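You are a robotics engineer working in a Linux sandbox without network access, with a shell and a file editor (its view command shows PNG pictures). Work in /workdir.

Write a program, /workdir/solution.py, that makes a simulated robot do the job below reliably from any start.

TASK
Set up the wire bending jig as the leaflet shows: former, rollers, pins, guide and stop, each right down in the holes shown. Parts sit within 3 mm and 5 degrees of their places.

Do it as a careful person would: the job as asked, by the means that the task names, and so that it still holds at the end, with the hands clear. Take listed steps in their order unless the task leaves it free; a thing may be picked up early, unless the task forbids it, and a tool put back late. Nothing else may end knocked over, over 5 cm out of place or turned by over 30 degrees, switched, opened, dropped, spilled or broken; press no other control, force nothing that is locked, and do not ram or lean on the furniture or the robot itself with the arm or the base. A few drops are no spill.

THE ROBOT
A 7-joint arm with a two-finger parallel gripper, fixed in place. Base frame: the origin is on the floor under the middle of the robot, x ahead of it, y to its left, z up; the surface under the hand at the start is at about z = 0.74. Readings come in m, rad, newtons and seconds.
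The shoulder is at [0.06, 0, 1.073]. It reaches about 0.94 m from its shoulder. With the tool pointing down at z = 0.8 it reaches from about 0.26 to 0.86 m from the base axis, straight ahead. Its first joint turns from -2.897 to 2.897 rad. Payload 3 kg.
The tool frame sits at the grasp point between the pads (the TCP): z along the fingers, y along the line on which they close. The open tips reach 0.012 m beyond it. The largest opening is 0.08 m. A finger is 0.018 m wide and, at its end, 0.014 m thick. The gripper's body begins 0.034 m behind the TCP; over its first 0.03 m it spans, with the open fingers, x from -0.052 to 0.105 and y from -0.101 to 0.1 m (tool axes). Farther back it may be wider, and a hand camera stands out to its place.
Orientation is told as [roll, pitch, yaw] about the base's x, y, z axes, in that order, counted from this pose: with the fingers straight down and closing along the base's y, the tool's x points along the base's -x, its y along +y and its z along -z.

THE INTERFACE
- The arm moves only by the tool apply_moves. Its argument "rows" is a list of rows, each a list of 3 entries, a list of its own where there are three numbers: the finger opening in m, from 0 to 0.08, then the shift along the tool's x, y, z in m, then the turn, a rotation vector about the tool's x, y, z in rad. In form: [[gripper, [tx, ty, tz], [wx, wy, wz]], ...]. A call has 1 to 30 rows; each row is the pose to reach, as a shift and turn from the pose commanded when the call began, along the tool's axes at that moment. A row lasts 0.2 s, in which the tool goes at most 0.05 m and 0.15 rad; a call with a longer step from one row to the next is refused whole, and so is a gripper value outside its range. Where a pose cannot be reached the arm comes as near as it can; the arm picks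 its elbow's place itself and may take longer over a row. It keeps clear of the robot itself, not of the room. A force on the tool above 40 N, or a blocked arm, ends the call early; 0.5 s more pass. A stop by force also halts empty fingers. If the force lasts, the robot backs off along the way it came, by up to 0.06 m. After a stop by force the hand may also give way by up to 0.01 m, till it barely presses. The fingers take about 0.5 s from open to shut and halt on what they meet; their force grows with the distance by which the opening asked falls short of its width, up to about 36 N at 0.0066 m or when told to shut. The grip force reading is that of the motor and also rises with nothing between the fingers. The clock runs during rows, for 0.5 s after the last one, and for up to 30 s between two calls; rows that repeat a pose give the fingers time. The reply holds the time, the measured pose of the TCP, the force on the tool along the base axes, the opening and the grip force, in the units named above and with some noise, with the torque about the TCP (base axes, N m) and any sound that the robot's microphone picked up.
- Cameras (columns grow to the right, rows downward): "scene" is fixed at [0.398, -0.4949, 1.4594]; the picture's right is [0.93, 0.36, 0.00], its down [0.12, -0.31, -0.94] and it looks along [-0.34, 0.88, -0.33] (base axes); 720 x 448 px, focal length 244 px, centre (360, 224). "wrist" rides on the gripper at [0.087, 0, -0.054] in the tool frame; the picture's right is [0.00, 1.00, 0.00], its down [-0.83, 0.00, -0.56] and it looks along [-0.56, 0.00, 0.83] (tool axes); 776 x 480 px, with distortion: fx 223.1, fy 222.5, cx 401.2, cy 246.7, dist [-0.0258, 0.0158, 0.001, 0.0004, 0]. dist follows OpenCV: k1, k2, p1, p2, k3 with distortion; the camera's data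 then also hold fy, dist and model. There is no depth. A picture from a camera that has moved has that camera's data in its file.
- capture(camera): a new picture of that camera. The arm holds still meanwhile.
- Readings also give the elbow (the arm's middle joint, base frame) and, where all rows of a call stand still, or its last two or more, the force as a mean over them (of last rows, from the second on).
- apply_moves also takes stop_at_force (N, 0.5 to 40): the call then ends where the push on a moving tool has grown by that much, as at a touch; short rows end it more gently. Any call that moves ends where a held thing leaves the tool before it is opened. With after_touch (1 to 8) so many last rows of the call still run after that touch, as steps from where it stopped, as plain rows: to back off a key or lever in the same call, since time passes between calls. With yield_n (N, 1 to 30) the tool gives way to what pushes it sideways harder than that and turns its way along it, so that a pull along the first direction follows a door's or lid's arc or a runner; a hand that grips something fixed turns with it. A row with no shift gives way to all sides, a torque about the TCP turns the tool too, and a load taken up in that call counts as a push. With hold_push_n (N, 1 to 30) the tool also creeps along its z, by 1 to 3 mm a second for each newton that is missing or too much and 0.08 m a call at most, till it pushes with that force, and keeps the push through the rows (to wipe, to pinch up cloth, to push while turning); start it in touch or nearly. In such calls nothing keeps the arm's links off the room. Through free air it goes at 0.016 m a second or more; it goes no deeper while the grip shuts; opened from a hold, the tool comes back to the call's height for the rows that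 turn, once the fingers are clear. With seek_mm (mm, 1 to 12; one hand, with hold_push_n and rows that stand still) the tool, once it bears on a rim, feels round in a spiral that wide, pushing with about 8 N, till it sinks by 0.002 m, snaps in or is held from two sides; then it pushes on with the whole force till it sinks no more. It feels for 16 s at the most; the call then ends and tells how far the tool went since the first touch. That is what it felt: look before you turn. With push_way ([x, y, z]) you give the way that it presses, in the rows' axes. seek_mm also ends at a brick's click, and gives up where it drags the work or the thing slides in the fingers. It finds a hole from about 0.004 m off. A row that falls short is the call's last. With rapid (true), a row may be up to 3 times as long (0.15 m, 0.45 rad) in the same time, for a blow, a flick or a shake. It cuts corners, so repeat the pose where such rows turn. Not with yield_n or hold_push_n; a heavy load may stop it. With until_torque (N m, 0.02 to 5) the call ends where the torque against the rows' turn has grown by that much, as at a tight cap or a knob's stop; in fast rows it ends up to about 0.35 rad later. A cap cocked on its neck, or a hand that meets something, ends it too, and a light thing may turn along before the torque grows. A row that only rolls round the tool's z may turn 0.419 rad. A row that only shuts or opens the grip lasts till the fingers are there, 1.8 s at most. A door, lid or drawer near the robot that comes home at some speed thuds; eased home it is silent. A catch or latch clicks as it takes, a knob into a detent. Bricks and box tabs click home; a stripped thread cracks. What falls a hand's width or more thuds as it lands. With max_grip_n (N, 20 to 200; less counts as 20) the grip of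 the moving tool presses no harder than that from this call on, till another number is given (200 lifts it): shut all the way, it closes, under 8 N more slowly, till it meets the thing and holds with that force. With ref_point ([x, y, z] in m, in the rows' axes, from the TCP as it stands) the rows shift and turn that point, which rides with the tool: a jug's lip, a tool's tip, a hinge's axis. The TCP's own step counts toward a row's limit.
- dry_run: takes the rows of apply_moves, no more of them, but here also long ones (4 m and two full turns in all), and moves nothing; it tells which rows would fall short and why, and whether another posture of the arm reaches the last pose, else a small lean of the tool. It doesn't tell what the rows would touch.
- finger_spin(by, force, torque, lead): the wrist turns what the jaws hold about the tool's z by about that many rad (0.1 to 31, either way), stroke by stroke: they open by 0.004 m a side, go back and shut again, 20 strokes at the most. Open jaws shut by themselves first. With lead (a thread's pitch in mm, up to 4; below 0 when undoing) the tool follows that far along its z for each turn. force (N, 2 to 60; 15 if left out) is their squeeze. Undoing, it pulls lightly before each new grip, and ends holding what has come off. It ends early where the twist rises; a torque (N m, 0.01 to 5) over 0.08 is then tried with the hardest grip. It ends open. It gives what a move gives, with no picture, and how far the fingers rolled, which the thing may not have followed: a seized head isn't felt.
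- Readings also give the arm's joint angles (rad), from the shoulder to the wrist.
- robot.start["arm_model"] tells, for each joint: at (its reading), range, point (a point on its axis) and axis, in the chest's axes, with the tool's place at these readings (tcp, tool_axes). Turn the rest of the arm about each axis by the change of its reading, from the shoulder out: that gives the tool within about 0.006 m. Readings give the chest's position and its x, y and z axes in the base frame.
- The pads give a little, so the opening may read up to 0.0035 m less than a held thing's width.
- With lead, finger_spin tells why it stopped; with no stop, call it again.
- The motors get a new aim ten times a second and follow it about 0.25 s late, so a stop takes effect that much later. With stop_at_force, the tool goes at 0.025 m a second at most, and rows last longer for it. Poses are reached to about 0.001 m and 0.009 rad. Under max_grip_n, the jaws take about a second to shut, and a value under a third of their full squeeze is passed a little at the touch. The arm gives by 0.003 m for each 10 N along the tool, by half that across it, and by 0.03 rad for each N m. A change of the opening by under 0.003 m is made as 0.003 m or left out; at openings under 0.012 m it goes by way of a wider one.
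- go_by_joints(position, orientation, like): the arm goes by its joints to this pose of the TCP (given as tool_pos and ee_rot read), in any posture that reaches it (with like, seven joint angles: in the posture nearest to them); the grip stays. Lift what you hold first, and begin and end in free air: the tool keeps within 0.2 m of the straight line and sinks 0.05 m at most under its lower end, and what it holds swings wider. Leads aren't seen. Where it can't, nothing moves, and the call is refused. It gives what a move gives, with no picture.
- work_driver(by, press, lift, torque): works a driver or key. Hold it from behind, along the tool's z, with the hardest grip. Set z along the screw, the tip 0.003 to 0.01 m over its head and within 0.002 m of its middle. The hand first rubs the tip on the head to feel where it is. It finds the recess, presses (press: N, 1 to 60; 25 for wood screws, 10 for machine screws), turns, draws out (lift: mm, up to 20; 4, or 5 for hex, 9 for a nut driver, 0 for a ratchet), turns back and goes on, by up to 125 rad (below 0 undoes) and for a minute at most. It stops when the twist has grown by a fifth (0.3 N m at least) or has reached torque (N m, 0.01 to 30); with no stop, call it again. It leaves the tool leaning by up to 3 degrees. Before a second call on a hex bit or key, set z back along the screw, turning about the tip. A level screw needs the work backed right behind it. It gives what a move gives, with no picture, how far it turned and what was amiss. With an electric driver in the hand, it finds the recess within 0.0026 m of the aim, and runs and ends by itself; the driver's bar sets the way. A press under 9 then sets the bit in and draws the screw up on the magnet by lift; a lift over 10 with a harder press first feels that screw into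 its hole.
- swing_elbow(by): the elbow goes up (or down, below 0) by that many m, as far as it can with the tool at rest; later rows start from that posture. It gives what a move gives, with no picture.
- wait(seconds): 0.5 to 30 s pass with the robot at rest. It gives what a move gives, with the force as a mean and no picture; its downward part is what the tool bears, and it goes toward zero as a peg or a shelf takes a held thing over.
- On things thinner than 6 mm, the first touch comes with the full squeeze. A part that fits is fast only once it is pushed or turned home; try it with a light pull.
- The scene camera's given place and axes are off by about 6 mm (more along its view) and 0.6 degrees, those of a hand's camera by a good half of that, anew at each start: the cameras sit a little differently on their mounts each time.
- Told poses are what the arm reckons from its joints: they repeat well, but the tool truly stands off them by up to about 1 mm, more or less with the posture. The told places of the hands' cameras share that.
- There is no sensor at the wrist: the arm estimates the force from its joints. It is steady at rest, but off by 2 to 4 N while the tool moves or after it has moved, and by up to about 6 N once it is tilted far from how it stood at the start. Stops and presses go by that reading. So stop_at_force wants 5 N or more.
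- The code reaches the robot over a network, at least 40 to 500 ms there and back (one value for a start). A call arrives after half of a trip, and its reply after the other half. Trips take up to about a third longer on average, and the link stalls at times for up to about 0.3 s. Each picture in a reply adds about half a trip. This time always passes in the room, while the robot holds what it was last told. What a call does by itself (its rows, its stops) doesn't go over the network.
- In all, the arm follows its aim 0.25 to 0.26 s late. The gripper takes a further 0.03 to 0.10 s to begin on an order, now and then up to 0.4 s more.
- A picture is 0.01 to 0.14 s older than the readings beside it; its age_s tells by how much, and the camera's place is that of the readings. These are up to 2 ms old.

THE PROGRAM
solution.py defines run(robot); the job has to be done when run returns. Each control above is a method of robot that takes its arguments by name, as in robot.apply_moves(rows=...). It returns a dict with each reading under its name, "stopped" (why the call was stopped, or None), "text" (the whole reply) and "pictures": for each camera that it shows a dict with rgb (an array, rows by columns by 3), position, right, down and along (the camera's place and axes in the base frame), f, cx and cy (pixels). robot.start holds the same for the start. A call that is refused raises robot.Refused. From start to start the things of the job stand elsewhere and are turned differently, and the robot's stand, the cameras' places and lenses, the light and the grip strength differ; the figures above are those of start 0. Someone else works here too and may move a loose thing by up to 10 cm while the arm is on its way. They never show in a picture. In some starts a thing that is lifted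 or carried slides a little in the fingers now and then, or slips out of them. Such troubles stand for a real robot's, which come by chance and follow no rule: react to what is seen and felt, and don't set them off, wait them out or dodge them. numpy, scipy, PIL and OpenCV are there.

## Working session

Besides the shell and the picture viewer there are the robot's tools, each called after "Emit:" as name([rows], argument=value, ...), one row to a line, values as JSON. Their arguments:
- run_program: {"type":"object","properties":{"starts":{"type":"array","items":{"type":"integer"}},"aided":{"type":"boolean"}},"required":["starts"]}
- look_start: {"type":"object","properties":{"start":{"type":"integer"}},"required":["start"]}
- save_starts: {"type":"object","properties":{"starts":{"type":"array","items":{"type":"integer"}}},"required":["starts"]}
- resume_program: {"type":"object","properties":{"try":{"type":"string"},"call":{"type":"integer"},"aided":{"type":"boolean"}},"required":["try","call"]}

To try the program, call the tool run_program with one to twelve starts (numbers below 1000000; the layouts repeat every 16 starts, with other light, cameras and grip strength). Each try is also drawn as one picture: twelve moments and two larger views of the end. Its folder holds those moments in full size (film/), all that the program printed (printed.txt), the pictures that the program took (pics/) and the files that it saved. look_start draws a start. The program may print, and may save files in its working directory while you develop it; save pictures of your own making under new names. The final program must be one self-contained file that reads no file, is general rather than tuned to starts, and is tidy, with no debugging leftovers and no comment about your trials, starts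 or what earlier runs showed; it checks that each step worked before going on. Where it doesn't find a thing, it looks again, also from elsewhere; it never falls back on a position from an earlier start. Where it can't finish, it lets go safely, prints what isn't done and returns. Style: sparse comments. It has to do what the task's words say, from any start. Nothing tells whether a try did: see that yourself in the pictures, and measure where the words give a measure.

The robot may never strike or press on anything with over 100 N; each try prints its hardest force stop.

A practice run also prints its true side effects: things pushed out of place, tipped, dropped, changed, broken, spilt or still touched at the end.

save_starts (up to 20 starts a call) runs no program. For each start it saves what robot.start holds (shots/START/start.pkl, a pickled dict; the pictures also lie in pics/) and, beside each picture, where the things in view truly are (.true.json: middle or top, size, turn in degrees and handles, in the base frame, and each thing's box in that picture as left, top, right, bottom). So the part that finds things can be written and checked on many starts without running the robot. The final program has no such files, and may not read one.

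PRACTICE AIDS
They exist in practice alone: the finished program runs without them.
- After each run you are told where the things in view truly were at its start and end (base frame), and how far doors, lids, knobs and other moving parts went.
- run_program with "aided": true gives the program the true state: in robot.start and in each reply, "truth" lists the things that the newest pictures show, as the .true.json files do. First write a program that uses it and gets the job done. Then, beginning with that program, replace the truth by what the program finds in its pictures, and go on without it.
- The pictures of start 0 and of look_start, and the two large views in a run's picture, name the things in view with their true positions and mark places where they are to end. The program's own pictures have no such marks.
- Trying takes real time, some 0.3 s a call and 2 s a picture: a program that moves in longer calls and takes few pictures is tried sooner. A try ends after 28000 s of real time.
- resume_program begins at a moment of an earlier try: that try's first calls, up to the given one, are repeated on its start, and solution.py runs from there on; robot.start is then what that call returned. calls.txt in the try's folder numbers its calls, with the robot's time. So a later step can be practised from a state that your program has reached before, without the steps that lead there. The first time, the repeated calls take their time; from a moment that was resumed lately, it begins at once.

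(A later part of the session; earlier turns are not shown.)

```bash
cd /workdir && cat dev/src/10_head.py dev/src/20_view.py
```

```text
"""Sets up the wire bending jig: former, rollers, pins, guide and stop."""
import collections
import contextlib
import functools
import itertools
import math

import cv2
import numpy as np
from scipy import ndimage
from scipy.optimize import least_squares
from scipy.spatial import cKDTree
from scipy.spatial.transform import Rotation

MM = 0.001
UP = np.array([0.0, 0.0, 1.0])
TOOL_DOWN = np.diag([-1.0, 1.0, -1.0])
AMPLE = 12 * MM


class Retry(Exception):
    """A step did not work out, but the job can go on after a new look."""


# ---------------------------------------------------------------- geometry

def rot(vector):
    return Rotation.from_rotvec(vector).as_matrix()


def rotvec(matrix):
    return Rotation.from_matrix(matrix).as_rotvec()


def rot_x(angle):
    return rot([angle, 0, 0])


def rot_y(angle):
    return rot([0, angle, 0])


def rot_z(angle):
    return rot([0, 0, angle])


def pose(turn=None, place=None):
    out = np.eye(4)
    if turn is not None:
        out[:3, :3] = turn
    if place is not None:
        out[:3, 3] = place
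    return out


def inverse(T):
    return pose(T[:3, :3].T, -T[:3, :3].T @ T[:3, 3])


def moved(T, points):
    return np.asarray(points) @ T[:3, :3].T + T[:3, 3]


def shifted(T, by):
    return pose(T[:3, :3], T[:3, 3] + by)


def between(A, B, share):
    turn = rot(share * rotvec(B[:3, :3] @ A[:3, :3].T))
    return pose(turn @ A[:3, :3], A[:3, 3] + share * (B[:3, 3] - A[:3, 3]))


def apart(A, B):
    return np.linalg.norm(A[:3, 3] - B[:3, 3]), np.linalg.norm(rotvec(A[:3, :3].T @ B[:3, :3]))


def unit(vector):
    return vector / np.maximum(np.linalg.norm(vector, axis=-1, keepdims=True), 1e-12)


def turn_onto(a, b):
    axis = np.cross(a, b)
    if np.linalg.norm(axis) < 1e-9:
        return np.eye(3) if a @ b > 0 else rot(math.pi * unit(np.cross(a, [0.6, 0.8, 0.01])))
    return rot(unit(axis) * math.atan2(np.linalg.norm(axis), a @ b))


def tilt_of(T):
    return math.acos(np.clip(T[2, 2], -1, 1))


def disc(radius):
    size = 2 * int(radius) + 1
    return cv2.getStructuringElement(cv2.MORPH_ELLIPSE, (size, size))


class Box:
    """A box about a frame's origin. spare is the room that it wants round itself when it moves."""

    def __init__(self, frame, half, spare=0.0):
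        self.frame, self.half, self.spare = frame, np.array(half, float), spare

    @property
    def top(self):
        return self.frame[2, 3] + np.abs(self.frame[2, :3]) @ self.half

    def placed(self, T):
        return Box(T @ self.frame, self.half, self.spare)

    def cuts(self, origin, points, grow=0.0):
        """Whether the lines from origin to the points pass through the box."""
        back = inverse(self.frame)
        start = moved(back, origin)
        way = moved(back, points) - start
        way = np.where(np.abs(way) < 1e-12, 1e-12, way)
        a, b = (-self.half - grow - start) / way, (self.half + grow - start) / way
        enter, leave = np.minimum(a, b).max(-1), np.maximum(a, b).min(-1)
        return (enter < leave) & (leave > 0) & (enter < 1)

    def depth(self, points):
        return (self.half - np.abs(moved(inverse(self.frame), points))).min(-1)

    def holds(self, points, grow=0.0):
        return self.depth(points) >= -grow

    def lies_under(self, points, grow=0.0):
        return (np.abs(moved(inverse(self.frame), points)) <= self.half + grow)[..., :2].all(-1)


def box_between(low, high, frame=None, spare=0.0):
    low, high = np.array(low, float), np.array(high, float)
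    return Box((np.eye(4) if frame is None else frame) @ pose(None, (low + high) / 2), (high - low) / 2, spare)


def box_mm(low, high, spare, frame=None):
    return box_between(np.array(low) * MM, np.array(high) * MM, frame, spare * MM)


def box_gaps(relative, half, other_half):
    """Gaps between pairs of boxes by their separating axes; relative is the other's frame in the first's."""
    R, t = relative[:, :3, :3], relative[:, :3, 3]
    A = np.abs(R)
    faces = np.abs(t) - half - np.einsum("nij,nj->ni", A, other_half)
    other_faces = np.abs(np.einsum("nij,ni->nj", R, t)) - other_half - np.einsum("nij,ni->nj", A, half)
    b, c = [1, 2, 0], [2, 0, 1]
    edges = (np.abs(t[:, c, None] * R[:, b] - t[:, b, None] * R[:, c])
             - half[:, b, None] * A[:, c] - half[:, c, None] * A[:, b]
             - other_half[:, None, b] * A[:, :, c] - other_half[:, None, c] * A[:, :, b])
    edges = np.where(A < 0.999, edges / np.sqrt(np.maximum(1 - R ** 2, 1e-6)), -1)
    return np.max([faces.max(1), other_faces.max(1), edges.max((1, 2))], 0)


def slack(frames, boxes, obstacles):
    """For each frame, the room that the boxes on it have beyond their spare, up to AMPLE."""
    frames = np.reshape(frames, (-1, 4, 4))
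    least = np.full(len(frames), AMPLE)
    if not (len(frames) and obstacles):
        return least
    backs = np.array([inverse(box.frame) for box in obstacles])
    halves = np.array([box.half for box in obstacles])
    for box in boxes:
        placed = frames @ box.frame
        middles = np.einsum("oij,nj->noi", backs[:, :3], placed[:, :, 3])
        away = np.linalg.norm(np.maximum(np.abs(middles) - halves, 0), axis=-1)
        k, near = np.nonzero(away < np.linalg.norm(box.half) + box.spare + AMPLE)
        if len(k):
            gaps = box_gaps(backs[near] @ placed[k], halves[near], np.tile(box.half, (len(k), 1)))
            np.minimum.at(least, k, gaps - box.spare)
    return least


def finger_boxes(opening):
    half = opening / 2 / MM
    right = [box_mm([-9, half, -6], [9, half + 14.5, 12], 1.5),
             box_mm([-10, -3.5, -23], [10, 3.5, 0], 2, pose(rot_x(0.62), np.array([0, half + 11.5, -5]) * MM)),
             box_mm([-10.5, half + 13, -36], [10.5, half + 28, -23], 2.5)]
    return right + [box.placed(pose(rot_z(math.pi))) for box in right]


PALM = [box_mm([-20, -102, -62], [20, 102, -34], 4), box_mm([-30, -102, -115], [30, 102, -62], 4)]
HAND_BODY = PALM + [box_mm([-53, -17, -84], [-20, 17, -45], 4),
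                    box_mm([-14, -15, -26], [14, 15, 1], 5, pose(rot_y(-0.597), np.array([84, 0, -54]) * MM)),
                    box_mm([30, -7, -100], [80, 7, -68], 5),
                    box_mm([-44, -92, -160], [44, 44, -112], 6),
                    box_mm([-50, -50, -290], [50, 50, -160], 8)]


# ---------------------------------------------------------------- cameras

MATERIALS = ["unseen", "other", "orange", "brass", "green", "blue", "red", "wood", "bench", "paper"]
CLIPPED = 249


def sample(image, uv):
    """Values of the image at pixel positions of any array shape."""
    flat = np.asarray(uv, np.float32).reshape(-1, 2)
    count = len(flat)
    grid = np.zeros((max(1, math.ceil(count / 1024)) * 1024, 2), np.float32)
    grid[:count] = np.clip(flat, -50, 5000)
    out = cv2.remap(image, grid.reshape(-1, 1024, 2), None, cv2.INTER_LINEAR, borderMode=cv2.BORDER_REPLICATE)
    return out.reshape((-1,) + image.shape[2:])[:count].reshape(np.shape(uv)[:-1] + image.shape[2:])


def chroma(colour):
    return np.log((colour[..., ::2] + 4) / (colour[..., 1:2] + 4))


def ramp(value, zero, one):
    return np.clip((value - zero) / (one - zero), 0, 1)


class Mount:
    """The hand camera: its told place on the tool, how far it truly sits off that, its colour cast."""

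    def __init__(self, told):
        self.told = told
        self.grey = np.zeros(2, np.float32)
        self.bench = np.zeros(2, np.float32)
        self.error = np.zeros(6)
        self.doubt = 6 * MM
        self.masks = {}

    def offset(self):
        return pose(rot(self.error[3:]), self.error[:3])

    def settle(self, error):
        self.error, self.doubt, self.masks = error, 1.2 * MM, {}


def camera_frame(picture):
    u, _, vt = np.linalg.svd(np.array([picture["right"], picture["down"], picture["along"]], float).T)
    return pose(u @ vt, picture["position"])


class View:
    def __init__(self, picture, mount, opening):
        self.rgb = np.ascontiguousarray(picture["rgb"][..., :3])
        self.image = self.rgb.astype(np.float32)
        self.told = camera_frame(picture)
        self.mount, self.opening = mount, opening
        self.tool = self.told @ inverse(mount.told)
        self.focal = np.array([picture["f"], picture.get("fy", picture["f"])], float)
        self.centre = np.array([picture["cx"], picture["cy"]], float)
        self.dist = np.array(picture.get("dist", np.zeros(5)), float)
        self.nudge = np.eye(4)
        self.colours = self.classed = None

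    @property
    def frame(self):
        return self.told @ self.mount.offset() @ self.nudge

    def project(self, points, frame=None):
        local = moved(inverse(self.frame if frame is None else frame), points)
        depth = np.maximum(local[..., 2], 1e-3)
        x, y = np.clip(local[..., 0] / depth, -3, 3), np.clip(local[..., 1] / depth, -3, 3)
        k1, k2, p1, p2, k3 = self.dist
        r = x * x + y * y
        gain = 1 + r * (k1 + r * (k2 + r * k3))
        u = x * gain + 2 * p1 * x * y + p2 * (r + 2 * x * x)
        v = y * gain + p1 * (r + 2 * y * y) + 2 * p2 * x * y
        return np.stack([u, v], -1) * self.focal + self.centre

    def rays(self, uv):
        matrix = np.array([[self.focal[0], 0, self.centre[0]], [0, self.focal[1], self.centre[1]], [0, 0, 1]])
        flat = cv2.undistortPoints(np.asarray(uv, float).reshape(-1, 1, 2), matrix, self.dist)[:, 0]
        return unit(np.column_stack([flat, np.ones(len(flat))])) @ self.frame[:3, :3].T

    @property
    def free(self):
        """Pixels that the hand does not cover."""
        key = round(self.opening / (2 * MM))
        if key not in self.mount.masks:
            rows, columns = self.rgb.shape[:2]
            uv = np.stack(np.meshgrid(np.arange(0, columns, 2) + 0.5, np.arange(0, rows, 2) + 0.5), -1)
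            eye = self.frame[:3, 3]
            ends = eye + 0.3 * self.rays(uv)
            covered = np.zeros(len(ends), bool)
            for box in finger_boxes(self.opening) + PALM:
                covered |= box.placed(self.tool).cuts(eye, ends, self.mount.doubt + MM)
            free = cv2.resize((~covered).reshape(uv.shape[:2]).astype(np.uint8), (columns, rows),
                              interpolation=cv2.INTER_NEAREST)
            free[:3], free[-3:], free[:, :3], free[:, -3:] = 0, 0, 0, 0
            self.mount.masks[key] = free
        return self.mount.masks[key]

    def colour(self, name):
        """How much each pixel looks like that material, from 0 to 1."""
        if self.colours is None:
            smooth = cv2.GaussianBlur(self.image, (0, 0), 0.8)
            red, blue = np.moveaxis(chroma(smooth) - self.mount.grey, -1, 0)
            # Glare clips red first, and so makes warm colours look paler than they are.
            glare = (smooth[..., 0] > CLIPPED) & (blue < -0.12)
            red[glare] = np.maximum(np.interp(red[glare], [0, 0.3, 0.43, 1.5], [0, 0.3, 0.6, 1.5]), self.mount.bench[0])
            blue[glare] = np.minimum(blue[glare], self.mount.bench[1])
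            off_red, off_blue = red - self.mount.bench[0], blue - self.mount.bench[1]
            hue = -blue / np.maximum(red, 0.05)
            shade, dark = ramp(smooth[..., 1], 100, 50), ramp(smooth[..., 1], 60, 35)
            veil = cv2.GaussianBlur(off_blue - off_red, (0, 0), 1.5)
            found = {
                "orange": ramp(red - 0.06 * shade, 0.46, 0.6) * ramp(hue, 0.45, 0.65) * ramp(hue, 2.4, 1.9),
                "brass": ramp(blue + 0.14 * shade, -0.44, -0.68) * ramp(hue, 1.75, 2.35) * ramp(red, 0.02, 0.14),
                "green": ramp(red, -0.12, -0.36) * ramp(blue, -0.1, -0.3),
                "blue": ramp(blue - red, 0.2 - 0.08 * dark, 0.55 - 0.25 * dark) * ramp(blue + 0.05 * dark, -0.02, 0.12),
                "red": ramp(red, 0.45, 0.68) * ramp(hue, 0.65, 0.45),
                "wood": ramp(off_red, 0.05, 0.11) * ramp(red, 0.56, 0.46) * ramp(hue, 2.3, 1.7) * ramp(hue, 0.3, 0.45),
                "bench": (ramp(np.abs(off_red), 0.085, 0.055) * ramp(veil, 0.09, 0.04)
                          * ramp(off_blue + 0.12 * shade, -0.36, -0.24)),
                "paper": ramp(np.hypot(red - 0.05, blue + 0.04), 0.15, 0.09),
            }
            self.colours = {key: (255 * value).astype(np.uint8) for key, value in found.items()}
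        return self.colours[name]

    @property
    def labels(self):
        """Each pixel's material as its number in MATERIALS."""
        if self.classed is None:
            levels = np.array([np.full_like(self.free, 110)] + [self.colour(name) for name in MATERIALS[2:]])
            self.classed = (levels.argmax(0) + 1).astype(np.uint8) * self.free
        return self.classed

    def lookup(self, image, uv):
        rows, columns = image.shape[:2]
        return image[np.clip(np.rint(uv[..., 1]), 0, rows - 1).astype(int),
                     np.clip(np.rint(uv[..., 0]), 0, columns - 1).astype(int)]

    def shows(self, points):
        return self.lookup(self.free, self.project(points)) > 0
```

```bash
cd /workdir && cat dev/src/60_arm.py dev/src/50_scene.py
```

```text
# ---------------------------------------------------------------- the arm

WIDEST = 0.08
FELL_SHORT = "the arm fell short"
JOINT_SPARE = np.array([0.1] * 6 + [0.4])
STRAIGHT_ELBOW = 0.5
FOREARM = ([box_mm([-52, -58, -30], [52, 125, 30], 8, pose(rot_y(k * math.pi / 3))) for k in range(3)]
           + [box_mm([-57, -33, -380], [57, 33, 0], 8, pose(rot_z(k * math.pi / 3))) for k in range(3)]
           + [box_mm([-45, 0, -200], [45, 120, 0], 8)])


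class Chain:
    """The arm's kinematics, for many postures at once."""

    def __init__(self, start):
        model = start["arm_model"]
        chest = pose(np.array(start["chest axes"], float).T, start["chest position"])
        self.at, self.points = np.array(model["at"], float), moved(chest, model["point"])
        self.axes = unit(np.array(model["axis"], float) @ chest[:3, :3].T)
        self.low, self.high = np.array(model["range"], float).T
        self.tool = chest @ pose(Rotation.from_matrix(np.array(model["tool_axes"]).T).as_matrix(), model["tcp"])

    def forward(self, joints):
        """The tool's poses and each joint's point and axis."""
        T = np.tile(np.eye(4), (len(joints), 1, 1))
        points, axes = [], []
        for point, axis, angles in zip(self.points, self.axes, (joints - self.at).T):
            points.append(T[:, :3, :3] @ point + T[:, :3, 3])
            axes.append(T[:, :3, :3] @ axis)
            step = np.tile(np.eye(4), (len(joints), 1, 1))
            step[:, :3, :3] = rot(angles[:, None] * axis)
            step[:, :3, 3] = point - step[:, :3, :3] @ point
            T = T @ step
        return T @ self.tool, np.stack(points, 1), np.stack(axes, 1)

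    def solve(self, targets, seed=None, rounds=40):
        """Postures with the elbow up that reach the poses, and whether they do."""
        targets = np.reshape(targets, (-1, 4, 4))
        joints = np.zeros((len(targets), 7)) + ([0, 0.5, 0, 1.8, 0, 0.85, 0] if seed is None else seed)
        if seed is None:
            joints[:, 0] = np.arctan2(targets[:, 1, 3], targets[:, 0, 3])
            rest = Rotation.from_matrix(self.forward(joints)[0][:, :3, :3].transpose(0, 2, 1) @ targets[:, :3, :3])
            middle = (self.low[6] + self.high[6]) / 2
            twist = 2 * np.arctan2(*rest.as_quat()[:, 2:].T)
            joints[:, 6] = (twist - middle + math.pi) % (2 * math.pi) - math.pi + middle
        low, high = self.low + JOINT_SPARE, self.high - JOINT_SPARE
        low[3] = STRAIGHT_ELBOW
        for _ in range(rounds):
            joints = np.clip(joints, low, high)
            tools, points, axes = self.forward(joints)
            miss = np.hstack([targets[:, :3, 3] - tools[:, :3, 3],
                              0.3 * rotvec(targets[:, :3, :3] @ tools[:, :3, :3].transpose(0, 2, 1))])
            reached = np.linalg.norm(miss, axis=1) < 0.5 * MM
            if reached.all():
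                break
            pull = np.concatenate([np.cross(axes, tools[:, None, :3, 3] - points), 0.3 * axes], -1)
            drift = (pull @ miss[..., None])[..., 0]
            pull *= ~((joints <= low) & (drift < 0) | (joints >= high) & (drift > 0))[..., None]
            damping = (2e-5 + 0.3 * (miss ** 2).sum(1))[:, None, None] * np.eye(6)
            step = pull @ np.linalg.solve(pull.transpose(0, 2, 1) @ pull + damping, miss[..., None])
            joints = joints + step[..., 0]
        return np.clip(joints, low, high), reached & (np.abs(joints[:, 2]) < 1.5)

    def wrists(self, joints):
        """Frames at the sixth joint, with z along the forearm and y along that joint's axis."""
        _, points, axes = self.forward(joints)
        frames = np.tile(np.eye(4), (len(joints), 1, 1))
        frames[:, :3] = np.stack([np.cross(axes[:, 5], axes[:, 4]), axes[:, 5], axes[:, 4], points[:, 5]], -1)
        return frames


def tool_of(reading):
    return pose(Rotation.from_euler("xyz", reading["ee_rot"]).as_matrix() @ TOOL_DOWN, reading["tool_pos"])


def line(A, B, step=30 * MM, turn=0.11):
    """The poses after A on the straight way to B."""
    distance, angle = apart(A, B)
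    count = max(1, math.ceil(max(distance / step, angle / turn)))
    return [between(A, B, k / count) for k in range(1, count + 1)]


def thinned(start, poses, step):
    """Leaves out the poses that rows of that length can skip."""
    kept = [start]
    for here, after in zip(poses, poses[1:]):
        if np.greater(apart(kept[-1], after), (step, 0.13)).any():
            kept.append(here)
    return kept[1:] + poses[-1:]


class Arm:
    """Moves the arm and keeps track of the pose that it was last told."""

    def __init__(self, robot):
        self.robot, self.chain = robot, Chain(robot.start)
        self.reading = robot.start
        self.aim, self.opening = self.tool, float(np.clip(self.width, 0, WIDEST))
        self.mount = Mount(inverse(self.tool) @ camera_frame(robot.start["pictures"]["wrist"]))

    @property
    def tool(self):
        return tool_of(self.reading)

    @property
    def width(self):
        return self.reading["grip_width"]

    @property
    def joints(self):
        return np.array(self.reading["joint angles"], float)

    @property
    def wound(self):
        return abs(self.joints[2]) > 0.9 or abs(self.joints[4]) > 2

    def rows(self, poses):
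        steps = [inverse(self.aim) @ T for T in poses]
        return [[self.opening, step[:3, 3].tolist(), rotvec(step[:3, :3]).tolist()] for step in steps]

    def follow(self, poses, opening=None, **options):
        """Goes through the poses and comes to rest. Gives the reason if the arm stopped on the way, else None."""
        if opening is not None:
            self.opening = float(min(opening, WIDEST))
        for first in range(0, len(poses), 29):
            batch = list(poses[first:first + 29])
            self.reading = self.robot.apply_moves(rows=self.rows(batch + batch[-1:]), **options)
            self.aim = batch[-1]
            if not self.reading["stopped"] and self.lags(2.5 * MM, 0.02):
                dbg('   lag', apart(self.aim, self.tool), self.joints, self.reading['text'][:200].replace('\n', ' '))  #D
                self.reading = self.robot.wait(seconds=1.0)
            reason = self.reading["stopped"] or (FELL_SHORT if self.lags(6 * MM, 0.06) else None)
            if reason or self.lags(2.5 * MM, 0.02):
                dbg('   off', apart(self.aim, self.tool), reason and reason[:40])  #D
                self.aim = self.tool
            if reason:
                return reason
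        return None

    def lags(self, distance, angle):
        return np.greater(apart(self.aim, self.tool), (distance, angle)).any()

    def go(self, T, step=30 * MM, **options):
        return self.follow(line(self.aim, T, step), **options)

    def shift(self, by, step=10 * MM, **options):
        return self.go(shifted(self.aim, by), step, **options)

    def trim(self, T):
        """Makes up for what the tool lags behind its aim, so that it stands at T."""
        tool = self.tool
        lag = rot(0.5 * rotvec(self.aim[:3, :3] @ tool[:3, :3].T))
        return self.go(pose(lag @ T[:3, :3], T[:3, 3] + self.aim[:3, 3] - tool[:3, 3]), 5 * MM)

    def grip(self, opening):
        return self.follow([self.aim] * 3, opening)

    def raise_elbow(self):
        """The elbow drifts sideways as the tool moves, and the plans count on its being up."""
        if abs(self.joints[2]) > 0.35:
            self.reading = self.robot.swing_elbow(by=0.3)

    def unwind(self, T, posture):
        """Goes to T by the joints, so as to stand in that posture. Stays where it is if the robot refuses."""
        turn = Rotation.from_matrix(T[:3, :3] @ TOOL_DOWN).as_euler("xyz").tolist()
        with contextlib.suppress(self.robot.Refused):
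            self.reading = self.robot.go_by_joints(position=T[:3, 3].tolist(), orientation=turn, like=posture.tolist())
            self.aim = self.tool if self.reading["stopped"] else T

    def look(self):
        return View(self.robot.capture(camera="wrist")["pictures"]["wrist"], self.mount, self.width)


# ---------------------------------------------------------------- the bench and what stands on it

RACK_SIZE = np.array([210, 90, 18]) * MM
TRAY_HEIGHT = 27 * MM
LEAFLET_LEAN = math.radians(30)
LEAFLET_LENGTH = 0.31
LEAFLET_WIDTH = 0.42
CELL = 3 * MM
WORK_AREA = [0.24, -0.9], [1.08, 0.9]


def shares(views, points, blockers=()):
    """For each material, the share of the views of a point that show it there, and how many views those are."""
    flat = points.reshape(-1, 3)
    counts = np.zeros((len(MATERIALS), len(flat)), np.float32)
    for view in views:
        eye = view.frame[:3, 3]
        steep = np.flatnonzero(np.hypot(*(flat - eye)[:, :2].T) < 2.5 * (eye[2] - flat[:, 2]))
        for box in blockers:
            steep = steep[~box.cuts(eye, flat[steep])]
        counts[view.lookup(view.labels, view.project(flat[steep])), steep] += 1
    counts = counts.reshape(len(MATERIALS), *points.shape[:-1])
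    seen = counts[1:].sum(0)
    return dict(zip(MATERIALS, counts / np.maximum(seen, 1))), seen


def patches(mask, least_area, opening=0):
    mask = cv2.morphologyEx(mask.astype(np.uint8), cv2.MORPH_OPEN, disc(opening))
    count, labels, stats, _ = cv2.connectedComponentsWithStats(mask)
    return [labels == k for k in range(1, count) if stats[k, cv2.CC_STAT_AREA] * CELL ** 2 >= least_area]


def box_round(points, bottom, top, grow=0.0):
    middle, size, degrees = cv2.minAreaRect((points[:, :2] / MM).astype(np.float32))
    half = np.array(size) * MM / 2 + grow
    return box_between([*-half, bottom], [*half, top], pose(rot_z(math.radians(degrees)), [*np.array(middle) * MM, 0]))


def leaflets_on(grid, patch, level):
    """The slabs that leaflets fill, from the straight edges on which they stand toward the robot."""
    columns = np.flatnonzero(patch.any(0))
    edge = grid[patch.argmax(0)[columns], columns]
    while len(edge) * CELL > 0.1:
        pairs = edge[np.random.default_rng(0).integers(len(edge), size=(600, 2))]
        normals = unit(np.cross(pairs[:, 0] - pairs[:, 1], UP))
        near = np.abs(np.einsum("nij,nj->ni", edge - pairs[:, :1], normals)) < 1.5 * CELL
        near &= np.abs(edge[:, 1] - pairs[:, :, 1].mean(1, keepdims=True)) < LEAFLET_WIDTH / 2 + 5 * CELL
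        near &= np.abs(normals[:, :1]) > 0.8
        foot = edge[near[near.sum(1).argmax()]]
        if len(foot) * CELL < 0.1:
            return
        slope, offset = np.polyfit(foot[:, 1], foot[:, 0], 1)
        frame = pose(rot_z(-math.atan(slope)), [offset - CELL / 2, 0, level])
        along = moved(inverse(frame), foot)[:, 1]
        unseen = np.clip(LEAFLET_WIDTH - np.ptp(along), CELL, 8 * CELL)
        yield box_between([0, along.min() - unseen, 0], [0.17, along.max() + unseen, LEAFLET_LENGTH],
                          frame @ pose(rot_y(LEAFLET_LEAN)))
        edge = edge[(edge[:, 1] < foot[:, 1].min()) | (edge[:, 1] > foot[:, 1].max())]


class Scene:
    """What stands on the bench besides the parts, as boxes."""

    def __init__(self, plate, views):
        self.plate, self.views, self.level = plate, views, plate[2, 3] - PLATE_THICKNESS
        self.bench = box_between([0, -2, self.level - 0.5], [2, 2, self.level])
        self.grid = level_grid(*WORK_AREA, CELL, self.level + 3 * MM)
        self.share, seen = shares(views, self.grid)
        self.bare = (self.share["bench"] > 0.6) & (seen >= 2)
        self.covered = (self.share["bench"] < 0.15) & (seen >= 2)
        near, far = np.flatnonzero(self.bare.sum(1) > 10)[[0, -1]]
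        self.covered[:near + 5] = False
        self.wall = box_between([self.grid[far, 0, 0], -2, 0], [2, 2, 2])
        body = box_mm([-126, -76, -21], [126, 76, 0], 0, plate)
        lugs = [box_mm([x - 13, -97, -21], [x + 13, 97, -11], 0, plate) for x in (-90, 90)]
        self.blocks = [body] + lugs + self.racks()
        self.trays = [box_round(self.grid[patch], self.level, self.level + TRAY_HEIGHT, CELL)
                      for patch in patches(self.covered & (self.share["red"] > 0.8), 0.008, 9)]
        self.covered &= ~body.lies_under(self.grid, 25 * MM)
        self.leaflets = [slab for patch in patches(self.covered & (self.share["paper"] > 0.4), 0.008, 1)
                         for slab in leaflets_on(self.grid, patch, self.level)]
        self.blockers = self.blocks + self.leaflets
        for box in self.blockers + self.trays + [self.wall]:
            self.covered &= ~box.holds(self.grid, 12 * MM)
        self.things = []

    def racks(self):
        """Rack-sized boxes laid over the wooden patches so that they cover no bench."""
        tops = level_grid(*WORK_AREA, CELL, self.level + RACK_SIZE[2])
        share, seen = shares(self.views, tops)
        worth = np.where(seen >= 3, share["wood"] - 5 * share["bench"], 0).astype(np.float32)
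        face = level_grid(-RACK_SIZE / 2 + CELL / 2, RACK_SIZE / 2, CELL, 0).reshape(-1, 3)
        searches = [((0, math.pi / 2), level_grid([-0.07, -0.006], [0.071, 0.007], CELL, 0)),
                    (np.linspace(-0.04, 0.04, 9), level_grid([-0.003, -0.003], [0.0035, 0.0035], MM, 0))]

        def score(frame):
            return sample(worth, (moved(frame, face) - tops[0, 0])[:, 1::-1] / CELL).mean()

        found = []
        for patch in sorted(patches(worth > 0.5, 0.004, 2), key=np.sum, reverse=True):
            frame = box_round(tops[patch], self.level, self.level + RACK_SIZE[2]).frame
            for turns, slides in searches:
                frame = max((frame @ pose(rot_z(turn)) @ pose(None, slide)
                             for turn in turns for slide in slides.reshape(-1, 3)), key=score)
            if score(frame) > 0.4:
                found.append(Box(frame, RACK_SIZE / 2 + [MM, MM, 0]))
                worth[found[-1].lies_under(tops)] = -5
        return found

    def find_things(self, parts):
        """Boxes over all other footprints, as high as the views show no bare bench through them."""
        left = self.covered.copy()
        for part in parts:
            away = np.linalg.norm(self.grid - part.centre, axis=-1) - part.kind.radius
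            left &= (away > 15 * MM) & ((away > 70 * MM) | (self.share[part.kind.colour] < 0.2))
        heights = np.arange(0, 0.25, 5 * MM)
        open_bench = [cv2.erode((view.labels == MATERIALS.index("bench")).astype(np.uint8), disc(5))
                      for view in self.views]
        self.things = []
        for patch in patches(cv2.morphologyEx(left.astype(np.uint8), cv2.MORPH_CLOSE, disc(2)), 4e-4, 2):
            foot = self.grid[patch]
            if np.ptp(foot, axis=0).max() < 0.4:
                columns = foot[::max(1, len(foot) // 200), None] + heights[:, None] * UP
                through = sum(view.lookup(mask, view.project(columns)) for view, mask in zip(self.views, open_bench))
                height = np.percentile((np.cumsum(through > 0, 1) == 0).sum(1), 95) * 5 * MM
                self.things.append(box_round(foot, self.level, self.level + 1.5 * height + 15 * MM, 2 * CELL))

    def floor(self, points):
        heights = np.full(points.shape[:-1], self.level)
        for box in self.blocks:
            heights[box.lies_under(points)] = box.top
        return heights


class Part:
    def __init__(self, kind, T):
        self.kind, self.T = kind, T

    @property
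    def centre(self):
        return moved(self.T, self.kind.middle)

    @property
    def boxes(self):
        return [box.placed(self.T) for box in self.kind.boxes]


def sightings(scene, views, kinds):
    """For each kind, the places where the views agree on its colour."""
    step = 4 * MM
    grid = level_grid(*WORK_AREA, step, scene.level)
    points = grid[:, :, None] + np.arange(6, 60, 8)[:, None] * MM * UP
    probe, _ = shares(views, points[::2, ::2, 1::2])
    tinted = (np.max([probe[kind.colour] for kind in kinds], (0, 3)) > 0.25).astype(np.uint8)
    tinted = cv2.dilate(cv2.resize(tinted, grid.shape[1::-1], interpolation=cv2.INTER_NEAREST), disc(3))
    points = points[tinted > 0].reshape(-1, 3)
    for box in scene.blockers:
        points = points[~box.holds(points, 3 * MM)]
    share, seen = shares(views, points, scene.blockers)
    empty = share["bench"] + share["wood"] + share["paper"]
    for kind in kinds:
        good = (share[kind.colour] > 0.5) & (empty < 0.25) & (share[kind.colour] * seen > 1.9)
        for tray in scene.trays if kind is STOP else []:
            good &= ~tray.lies_under(points, 8 * MM)
        spots, weights = points[good], share[kind.colour][good] ** 4
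        while len(spots):
            tree = cKDTree(spots)
            some = spots[::1 + len(spots) // 300]
            middle = some[np.argmax([weights[group].sum() for group in tree.query_ball_point(some, kind.radius)])]
            for _ in range(3):
                group = tree.query_ball_point(middle, kind.radius + step)
                middle = np.average(spots[group], 0, weights[group])
            if (spots[group, 2] - scene.floor(spots[group])).min() < 24 * MM:
                yield kind, middle
            rest = np.linalg.norm(spots - middle, axis=1) > kind.radius + 2 * step
            spots, weights = spots[rest], weights[rest]


def stands_alone(kind, centre, views):
    """Whether the colour ends round that place, as it does not on a larger thing."""
    ring = np.column_stack([circle(1.3 * kind.radius + 3 * MM), np.zeros(32)])
    return np.mean([view.lookup(view.colour(kind.colour), view.project(centre + ring @ view.frame[:3, :3].T))
                    for view in views]) < 0.25 * 255


def find_parts(scene, views, kinds):
    """All that may be a part, with its fit, the likeliest first."""
    found = []
    for kind, centre in sightings(scene, views, kinds):
        near = best_views(views, centre, scene.blockers)
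        if len(near) >= 2 and stands_alone(kind, centre, near):
            T, fit = locate(kind, centre, near, scene.blockers, scene, count=4)
            dbg('   sight', kind.name, centre, 'fit %.2f' % fit)  #D
            at_the_jig = max(box.depth(centre) for box in scene.blocks) > -0.18
            if fit > (0.15 if at_the_jig else 0.6):
                found.append((Part(kind, T), fit))
    return sorted(found, key=lambda entry: -entry[1])


def best_views(views, point, blockers, count=4):
    """Near views of that point from sides that differ."""
    around = point + 12 * MM * np.vstack([np.eye(3), -np.eye(3)])
    left = [view for view in views if view.shows(around).all() and unhidden(view, around, blockers).mean() > 0.6]
    chosen = []
    while left and len(chosen) < count:
        def worth(view):
            way = view.frame[:3, 3] - point
            novelty = min([np.linalg.norm(unit(way) - unit(other.frame[:3, 3] - point)) for other in chosen] + [0.6])
            return (novelty + 0.05) / np.linalg.norm(way) ** 1.5
        chosen.append(max(left, key=worth))
        left.remove(chosen[-1])
    return chosen
```

```bash
cd /workdir && cat dev/src/30_plate.py dev/src/40_parts.py; ls dev; cat dev/debug.py dev/x5.py dev/x4.py
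```

```text
# ---------------------------------------------------------------- the plate

PITCH = 25 * MM
HOLE_RADIUS = 5 * MM
PLATE_THICKNESS = 20.5 * MM
BENCH_GUESS = 0.74
HALF_TURN = pose(rot_z(math.pi))
HOLES = np.array([[(column - 4) * PITCH, (2 - row) * PITCH, 0] for column in range(9) for row in range(5)])
PAINTED_BOW = np.array([[-93, 6, 0], [-93, -6, 0], [-90, 14, 0], [-90, -14, 0], [-62, 34, 0], [-62, -34, 0],
                        [-83, 25, 0], [-83, -25, 0], [-38, 34, 0], [-38, -34, 0]]) * MM


def level_grid(low, high, step, height):
    xs, ys = np.arange(low[0], high[0], step), np.arange(low[1], high[1], step)
    return np.stack(np.meshgrid(xs, ys, [height], indexing="ij"), -1)[:, :, 0]


def dark_spots(view, height):
    """Hole-sized dark spots on the level at that height."""
    eye = view.frame[:3, 3]
    step = 1.25 * MM
    grid = level_grid(eye[:2] - 0.55, eye[:2] + 0.55, step, height)
    uv = view.project(grid)
    grey = np.log(sample(view.image, uv).mean(-1) + 8)
    seen = cv2.erode(view.lookup(view.free, uv), disc(6))
    smooth = cv2.GaussianBlur(grey, (0, 0), 1.2)
    depth = (cv2.morphologyEx(smooth, cv2.MORPH_CLOSE, disc(6)) - smooth) * seen
    depth = cv2.GaussianBlur(depth, (0, 0), 1.5)
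    peaks = (depth == cv2.dilate(depth, disc(7))) & (depth > 0.15)
    return grid[peaks]


def find_plate(view):
    """The plate's frame as this one picture shows it, or None if too few holes bear it out."""
    height = BENCH_GUESS + PLATE_THICKNESS
    spots = dark_spots(view, height)[:, :2]
    gaps = np.linalg.norm(spots[:, None] - spots[None], axis=-1)
    near = np.abs(gaps - PITCH) < 3.5 * MM
    cells = np.stack(np.meshgrid(range(-8, 9), range(-8, 9), indexing="ij"), -1)
    best, most = None, 25
    for seed in np.argsort(-near.sum(1))[:40]:
        if near[seed].sum() < 3:
            break
        ways = spots[near[seed]] - spots[seed]
        yaw = np.angle(np.exp(4j * np.arctan2(ways[:, 1], ways[:, 0])).sum()) / 4
        affine = np.vstack([PITCH * rot_z(yaw)[:2, :2].T, spots[seed]])
        for reach in (1.5, 2.5, 4.5, 8.5):
            steps = (spots - affine[2]) @ np.linalg.pinv(affine[:2])
            whole = np.rint(steps).astype(int)
            good = (np.abs(steps - whole).max(1) < 0.16) & (np.abs(steps).max(1) < reach)
            design = np.column_stack([whole[good], np.ones(good.sum())])
            if np.linalg.matrix_rank(design) == 3:
                affine = np.linalg.lstsq(design, spots[good], rcond=None)[0]
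        if np.abs(np.linalg.svd(affine[:2])[1] / PITCH - 1).max() > 0.15:
            continue
        places = np.insert(cells @ affine[:2] + affine[2], 2, height, axis=-1)
        worth = -0.3 * view.shows(places)
        worth[tuple(whole[good].T + 8)] = 1
        for way, size in zip(affine, ((9, 5), (5, 9))):
            counts = ndimage.convolve(worth, np.ones(size), mode="constant")
            if counts.max() > most:
                best = pose(rot_z(math.atan2(way[1], way[0])), places.reshape(-1, 3)[counts.argmax()])
                most = counts.max()
    return best


def measure_holes(view, plate):
    """Which holes show clearly in the view, and the pixels of their middles."""
    centres = moved(plate, HOLES)
    angles = np.arange(24) * math.pi / 12
    ways = np.column_stack([np.cos(angles), np.sin(angles), 0 * angles])
    grey = view.image.mean(-1)
    radii = np.arange(2, 8.1, 0.25) * MM
    for _ in range(3):
        profile = sample(grey, view.project(centres[:, None, None] + ways[:, None] * radii[:, None]))
        slope = ndimage.gaussian_filter1d(profile, 2, axis=-1, order=1, mode="nearest")
        weight = np.maximum(slope - 0.5 * slope.max(-1, keepdims=True), 0) + 1e-9
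        edge = (weight * radii).sum(-1) / weight.sum(-1)
        outside, inside = profile[..., -3:].mean(-1), profile[..., :3].mean(-1)
        level = np.median(outside, -1, keepdims=True)
        usable = (outside > 1.2 * inside + 2) & (np.abs(profile.max(-1) / (level + 1) - 1) < 0.3)
        design = np.column_stack([ways[:, :2], np.ones(len(ways))])
        trust = usable + 1e-6
        for _ in range(4):
            normal = np.einsum("ha,ai,aj->hij", trust, design, design)
            fit = np.linalg.solve(normal, np.einsum("ha,ai,ha->hi", trust, design, edge)[..., None])[..., 0]
            miss = edge - fit @ design.T
            trust = usable / (1 + (miss / (0.3 * MM)) ** 2) + 1e-6
        centres = centres + np.column_stack([np.clip(fit[:, :2], -2 * MM, 2 * MM), np.zeros(len(fit))])
    clear = ((usable & (np.abs(miss) < 0.5 * MM)).sum(1) >= 17) & (np.abs(fit[:, 2] - HOLE_RADIUS) < 0.9 * MM)
    clear &= view.shows(centres[:, None] + 7 * MM * ways[::3]).all(1)
    return np.flatnonzero(clear), view.project(centres[clear])


def calibrate(views, guesses, mount, height, height_doubt):
    """Fits the camera's mounting error and the plate's frame to the holes; guesses are that frame in each view."""
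    def frame_of(values):
        return pose(rot_z(values[3]), values[:3])

    def misses(values):
        offset = pose(rot(values[7:10]), values[4:7])
        holes = moved(frame_of(values), HOLES)
        out = [[(values[2] - height) / height_doubt],
               values[4:7] / (4 * MM), values[7:10] / 0.008, values[10:] / wobble]
        for view, (which, uv), nudge in zip(views, seen, values[10:].reshape(-1, 6)):
            frame = view.told @ offset @ pose(rot(nudge[3:]), nudge[:3])
            out.append((view.project(holes[which], frame) - uv).ravel() / 0.25)
        return np.concatenate(out)

    plate = guesses[0]
    guesses = [min(T, T @ HALF_TURN, key=lambda option: apart(option, plate)[1]) for T in guesses]
    wobble = np.tile([0.25 * MM] * 3 + [0.001] * 3, len(views))
    values = np.concatenate([plate[:3, 3], [math.atan2(plate[1, 0], plate[0, 0])], mount.error, 0 * wobble])
    for loss in ("linear", "soft_l1"):
        seen = [measure_holes(view, guess) for view, guess in zip(views, guesses)]
        dbg('holes', [len(which) for which, _ in seen])  #D
        if sum(len(which) >= 12 for which, _ in seen) < 3:
            raise Retry("too few of the plate's holes are in view")
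        fit = least_squares(misses, values, loss=loss, f_scale=2, x_scale=MM)
        values, plate = fit.x, frame_of(fit.x)
        guesses = [plate] * len(views)
        mount.settle(values[4:10])
    if np.median(np.abs(fit.fun)) > 2:
        raise Retry("the pictures of the plate do not agree")
    paint = [0.0, 0.0]
    for view in views:
        for k, frame in enumerate((plate, plate @ HALF_TURN)):
            points = moved(frame, PAINTED_BOW)[:, None] + np.array([[0, 0, 0], [4, 4, 0], [-4, -4, 0]]) * MM
            grey = np.log(sample(view.image, view.project(points)).mean(-1) + 8)
            paint[k] += ((grey[:, 0] - grey[:, 1:].max(1)) * view.shows(points).all(1)).clip(0, 0.5).sum()
    return plate if paint[0] >= paint[1] else plate @ HALF_TURN


def align(view, plate):
    """Corrects the view's place by the holes that it shows."""
    def misses(values):
        frame = told @ pose(rot(values[3:]), values[:3])
        pixels = (view.project(holes, frame) - uv).ravel()
        return np.concatenate([pixels / 0.25, values[:3] / (0.5 * MM), values[3:] / 0.002])

    told = view.frame
    which, uv = measure_holes(view, plate)
    holes = moved(plate, HOLES[which])
    if len(which) >= 6:
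        values = least_squares(misses, np.zeros(6), loss="soft_l1", f_scale=2, x_scale=MM).x
        view.nudge = pose(rot(values[3:]), values[:3])
    dbg('align', len(which), view.nudge[:3, 3] * 1000, rotvec(view.nudge[:3, :3]))  #D


def learn_colours(views, plate, mount):
    """Takes the plate as grey, and what mostly lies round it as the bench's colour."""
    def median(points):
        colours = np.concatenate([sample(view.image, view.project(points))[view.shows(points)] for view in views])
        return np.median(chroma(colours[colours[:, 0] <= max(CLIPPED, np.percentile(colours[:, 0], 10))]), 0)

    around = level_grid([-0.15, -0.15], [0.15, 0.1], 5 * MM, -PLATE_THICKNESS).reshape(-1, 3)
    around = around[(np.abs(around[:, 0]) > 0.135) | (np.abs(around[:, 1]) > 0.09)]
    mount.grey = median(moved(plate, HOLES + [PITCH / 2, PITCH / 2, 0]))
    mount.bench = median(moved(plate, around)) - mount.grey


# ---------------------------------------------------------------- the parts

PEG_LENGTH = 13.5 * MM
PEG_RADIUS = 4.4 * MM


def circle(radius, x=0.0, sides=32):
    angles = np.arange(sides) * 2 * math.pi / sides
    return np.column_stack([x + radius * np.cos(angles), radius * np.sin(angles)])


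def oblong(x0, x1, half):
    return np.array([[x0, -half], [x1, -half], [x1, half], [x0, half]], float)


class Piece:
    """A convex outline (mm) drawn out between two heights over the part's underside."""

    def __init__(self, outline, bottom, top, colour):
        self.outline, self.bottom, self.top, self.colour = outline * MM, bottom * MM, top * MM, colour
        self.corners = np.vstack([np.column_stack([self.outline, np.full(len(outline), z)])
                                  for z in (self.bottom, self.top)])
        edges = np.roll(self.outline, -1, 0) - self.outline
        self.normals = unit(edges[:, ::-1] * [1, -1])
        self.offsets = (self.normals * self.outline).sum(1)

    def distance(self, points):
        side = (points[..., :2] @ self.normals.T - self.offsets).max(-1)
        return np.maximum(side, np.maximum(self.bottom - points[..., 2], points[..., 2] - self.top))

    def boxes(self):
        """Boxes that together enclose the piece."""
        low, high = self.outline.min(0), self.outline.max(0)
        if np.ptp(self.offsets) > 0.1 * MM:
            return [box_between([*low, self.bottom], [*high, self.top], spare=2 * MM)]
        radius = self.offsets[0]
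        return [box_between([-radius, -0.58 * radius, self.bottom], [radius, 0.58 * radius, self.top],
                            pose(rot_z(k * math.pi / 3), [*(low + high) / 2, 0]), 2 * MM) for k in range(3)]

    def skin(self, step):
        ring = np.vstack([a + np.outer(np.linspace(0, 1, math.ceil(np.linalg.norm(b - a) / step), False), b - a)
                          for a, b in zip(self.outline, np.roll(self.outline, -1, 0))])
        flat = level_grid(self.outline.min(0), self.outline.max(0), step, 0).reshape(-1, 3)
        flat = flat[(flat[:, :2] @ self.normals.T < self.offsets).all(1)]
        heights = np.linspace(self.bottom, self.top, math.ceil((self.top - self.bottom) / step) + 1)
        return np.vstack([np.column_stack([ring, np.full(len(ring), z)]) for z in heights]
                         + [flat + self.bottom * UP, flat + self.top * UP])


class Kind:
    def __init__(self, name, colour, pieces, pegs, symmetry, places):
        self.name, self.colour, self.symmetry = name, colour, symmetry
        self.pegs = np.array([[x * MM, 0, 0] for x in pegs])
        self.pieces = pieces + [Piece(circle(PEG_RADIUS / MM, x, 12), -PEG_LENGTH / MM, 0, "steel") for x in pegs]
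        self.places = [pose(rot_z(math.radians(turn)), [u * MM, v * MM, 0]) for u, v, turn in places]
        self.painted = np.vstack([piece.corners for piece in pieces if piece.colour == colour])
        self.corners = np.vstack([piece.corners for piece in self.pieces])
        self.middle = (self.painted.min(0) + self.painted.max(0)) / 2
        self.radius = np.linalg.norm(self.painted - self.middle, axis=1).max()
        self.top = self.corners[:, 2].max()
        self.boxes = [box for piece in self.pieces for box in piece.boxes()]
        self.skin = np.vstack([piece.skin(3.5 * MM) for piece in self.pieces])

    def distance(self, points):
        return np.min([piece.distance(points) for piece in self.pieces], 0)

    def alike(self, T, step=15):
        """The poses in which the part looks the same."""
        angles = {"round": range(0, 360, step), "twofold": (0, 180), "none": (0,)}[self.symmetry]
        return [T @ pose(rot_z(math.radians(angle))) for angle in angles]

    def nearest_alike(self, T, near):
        if self.symmetry == "round":
            return pose(turn_onto(near[:3, 2], T[:3, 2]) @ near[:3, :3], T[:3, 3])
        return min(self.alike(T), key=lambda option: apart(option, near)[1])


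BOW = np.array([[-30.5, 0], [-29.8, -7.5], [-28, -14.5], [-25.2, -21], [-21.7, -26.3], [-18, -30.3], [-15, -31.9],
                [-12, -32.3], [21.8, -32.3]])

# Places: along the plate, across it (mm from its middle hole) and the turn, as the leaflet's top view shows them.
FORMER = Kind("former", "orange", [Piece(np.vstack([BOW, BOW[:0:-1] * [1, -1]]), 0.4, 12.6, "orange"),
                                   Piece(circle(10.8), 12.6, 34, "black")], (-12.5, 12.5), "none", [(-62.5, 0, 0)])
ROLLER = Kind("roller", "brass", [Piece(circle(15.3), 0.7, 14.4, "brass"), Piece(circle(7.85), 14.4, 34.2, "brass")],
              (0,), "round", [(-25, 50, 0), (-25, -50, 0)])
PIN = Kind("pin", "green", [Piece(circle(7.3), 0.3, 33.8, "green")], (0,), "round", [(25, 25, 0), (25, -25, 0)])
GUIDE = Kind("guide", "blue", [Piece(oblong(-21.7, 21.7, 9.6), 0.5, 8.4, "blue"),
                               Piece(oblong(-21.7, -3.4, 9.6), 8.4, 27.9, "blue"),
                               Piece(oblong(3.4, 21.7, 9.6), 8.4, 27.9, "blue")],
             (-12.5, 12.5), "twofold", [(75, 37.5, 90)])
STOP = Kind("stop", "red", [Piece(oblong(-21.7, 21.7, 9.6), 0.5, 27.9, "red")],
            (-12.5, 12.5), "twofold", [(100, -37.5, 90)])
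KINDS = [FORMER, ROLLER, PIN, GUIDE, STOP]
base.py
build.sh
cache_16.pkl
cache_17.pkl
cache_18.pkl
cache_19.pkl
cache_20.pkl
cache_21.pkl
cache_22.pkl
cache_23.pkl
cache_24.pkl
cache_25.pkl
cache_26.pkl
cache_27.pkl
cache_28.pkl
cache_29.pkl
cache_30.pkl
cache_31.pkl
cam0.py
data.py
debug.py
dims.py
ed.py
handgrid.py
lg.sh
mon.sh
mos.py
poses.pkl
r1.py
r2.py
r3.py
rp.py
run_collect.py
sn.py
sol.py
src
t1.py
t10.py
t11.py
t12.py
t13.py
t14.py
t15.py
t16.py
t17.py
t18.py
t19.py
t2.py
t20.py
t21.py
t22.py
t23.py
t24.py
t25.py
t26.py
t27.py
t28.py
t3.py
t4.py
t4.txt
t5.py
t6.py
t7.py
t8.py
t9.py
t_cal.py
u1.py
u2.py
u3.py
u4.py
u5.py
u6.py
w1.py
w10.py
w11.py
w12.py
w13.py
w14.py
w15.py
w16.py
w17.py
w18.py
w19.py
w2.py
w20.py
w21.py
w22.py
w23.py
w24.py
w25.py
w26.py
w27.py
w28.py
w29.py
w3.py
w30.py
w31.py
w32.py
w33.py
w4.py
w5.py
w6.py
w7.py
w8.py
w9.py
x1.py
x2.py
x3.py
x4.py
x5.py
y1.py
y2.py
y3.py
z1.py
z10.py
z11.py
z12.py
z13.py
z2.py
z3.py
z4.py
z5.py
z6.py
z7.py
z8.py


np.set_printoptions(precision=3, suppress=True, linewidth=200)
import time
DEBUG = {'n': 0, 'file': None, 't0': time.time()}


def dbg(*args):
    job = DEBUG.get('job')
    if job is None:
        return
    if DEBUG['file'] is None:
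        DEBUG['file'] = open('debug.txt', 'w')
    print('%6.1f %4.0f %4.0f' % (job.arm.reading['t'], time.process_time(), time.time() - DEBUG['t0']), *args, file=DEBUG['file'], flush=True)


def snap(name, kind, T, views, S=3, half=64):
    if 'job' not in DEBUG:
        return
    ims = []
    for v in views:
        c = v.project(moved(T, kind.middle)); lo = np.rint(c - half).astype(int)
        im = cv2.warpAffine(v.rgb[..., ::-1], np.float32([[S, 0, -lo[0] * S], [0, S, -lo[1] * S]]), (2 * half * S, 2 * half * S), flags=cv2.INTER_CUBIC)
        im = (255 * (im / 255.) ** 0.7).astype(np.uint8)
        for piece, _, uv in outlines(kind, T, v):
            cv2.polylines(im, [np.rint((uv - lo) * S * 16).astype(np.int32)], True, (255, 255, 255) if piece.colour != 'steel' else (255, 255, 0), 1, cv2.LINE_AA, 4)
        cv2.putText(im, '%s %.0f' % (name, DEBUG['job'].arm.reading['t']), (4, 16), 0, 0.55, (0, 255, 255), 1)
        ims.append(im)
    DEBUG['n'] += 1
    cv2.imwrite('snap_%03d_%s.jpg' % (DEBUG['n'], name), np.hstack(ims))
    import pickle
    m = views[0].mount
    pickle.dump(dict(kind=kind.name, T=T, mount=dict(told=m.told, grey=m.grey, bench=m.bench, error=m.error), plate=DEBUG['job'].plate,
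                     views=[dict(png=cv2.imencode('.png', v.rgb)[1], told=v.told, opening=v.opening, focal=v.focal, centre=v.centre, dist=v.dist) for v in views]),
                open('snap_%03d_%s.pkl' % (DEBUG['n'], name), 'wb'))


DEBUG['limit'] = 3500
_advance = Job.advance
PINCHED = set()


def advance(self, slot, tries):
    if slot not in PINCHED:
        PINCHED.add(slot)
        kind, seat = SLOTS[slot][0], self.seat(slot)
        part = min([p for p in self.loose if p.kind is kind], key=lambda part: np.linalg.norm(part.centre - seat[:3, 3]))
        self.examine(part)
        planner = self.planner(part)
        picks = planner.pinches(kind, part.T)
        way = planner.transfer(kind, picks[len(picks) // 2:], None)
        dbg('FORCED', kind.name, part.centre, 'tilt %.0f' % np.degrees(tilt_of(part.T)), len(picks), way and (way.pick.handle.width, way.pick.tool[:3, 2], np.degrees(tilt_of(way.goal))))
        if way:
            self.take(part, way.pick)
            self.deliver(way, None)
            return
    return _advance(self, slot, tries)


Job.advance = advance


DEBUG['limit'] = 3500
_follow = Arm.follow
_travel = Job.travel
FUZZ = {'armed': False, 'left': 4, 'rng': None}


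def travel(self, goal):
    if FUZZ['rng'] is None:
        FUZZ['rng'] = np.random.default_rng(int(self.plate[0, 3] * 1e7) % 100000)
    FUZZ['armed'] = bool(self.carried) and FUZZ['left'] > 0 and FUZZ['rng'].random() < 0.45
    try:
        return _travel(self, goal)
    finally:
        FUZZ['armed'] = False


def follow(self, poses, opening=None, **options):
    if FUZZ['armed'] and FUZZ['rng'].random() < 0.6:
        FUZZ['armed'] = False
        FUZZ['left'] -= 1
        _follow(self, list(poses)[:FUZZ['rng'].integers(1, len(poses) + 1)])
        dbg('FORCED DROP', self.tool[:3, 3], self.tool[:3, 2])
        _follow(self, [self.aim] * 3, self.width + 0.012)
        _follow(self, [self.aim] * 5, 0)
        return 'forced drop'
    return _follow(self, poses, opening, **options)


Job.travel, Arm.follow = travel, follow
```

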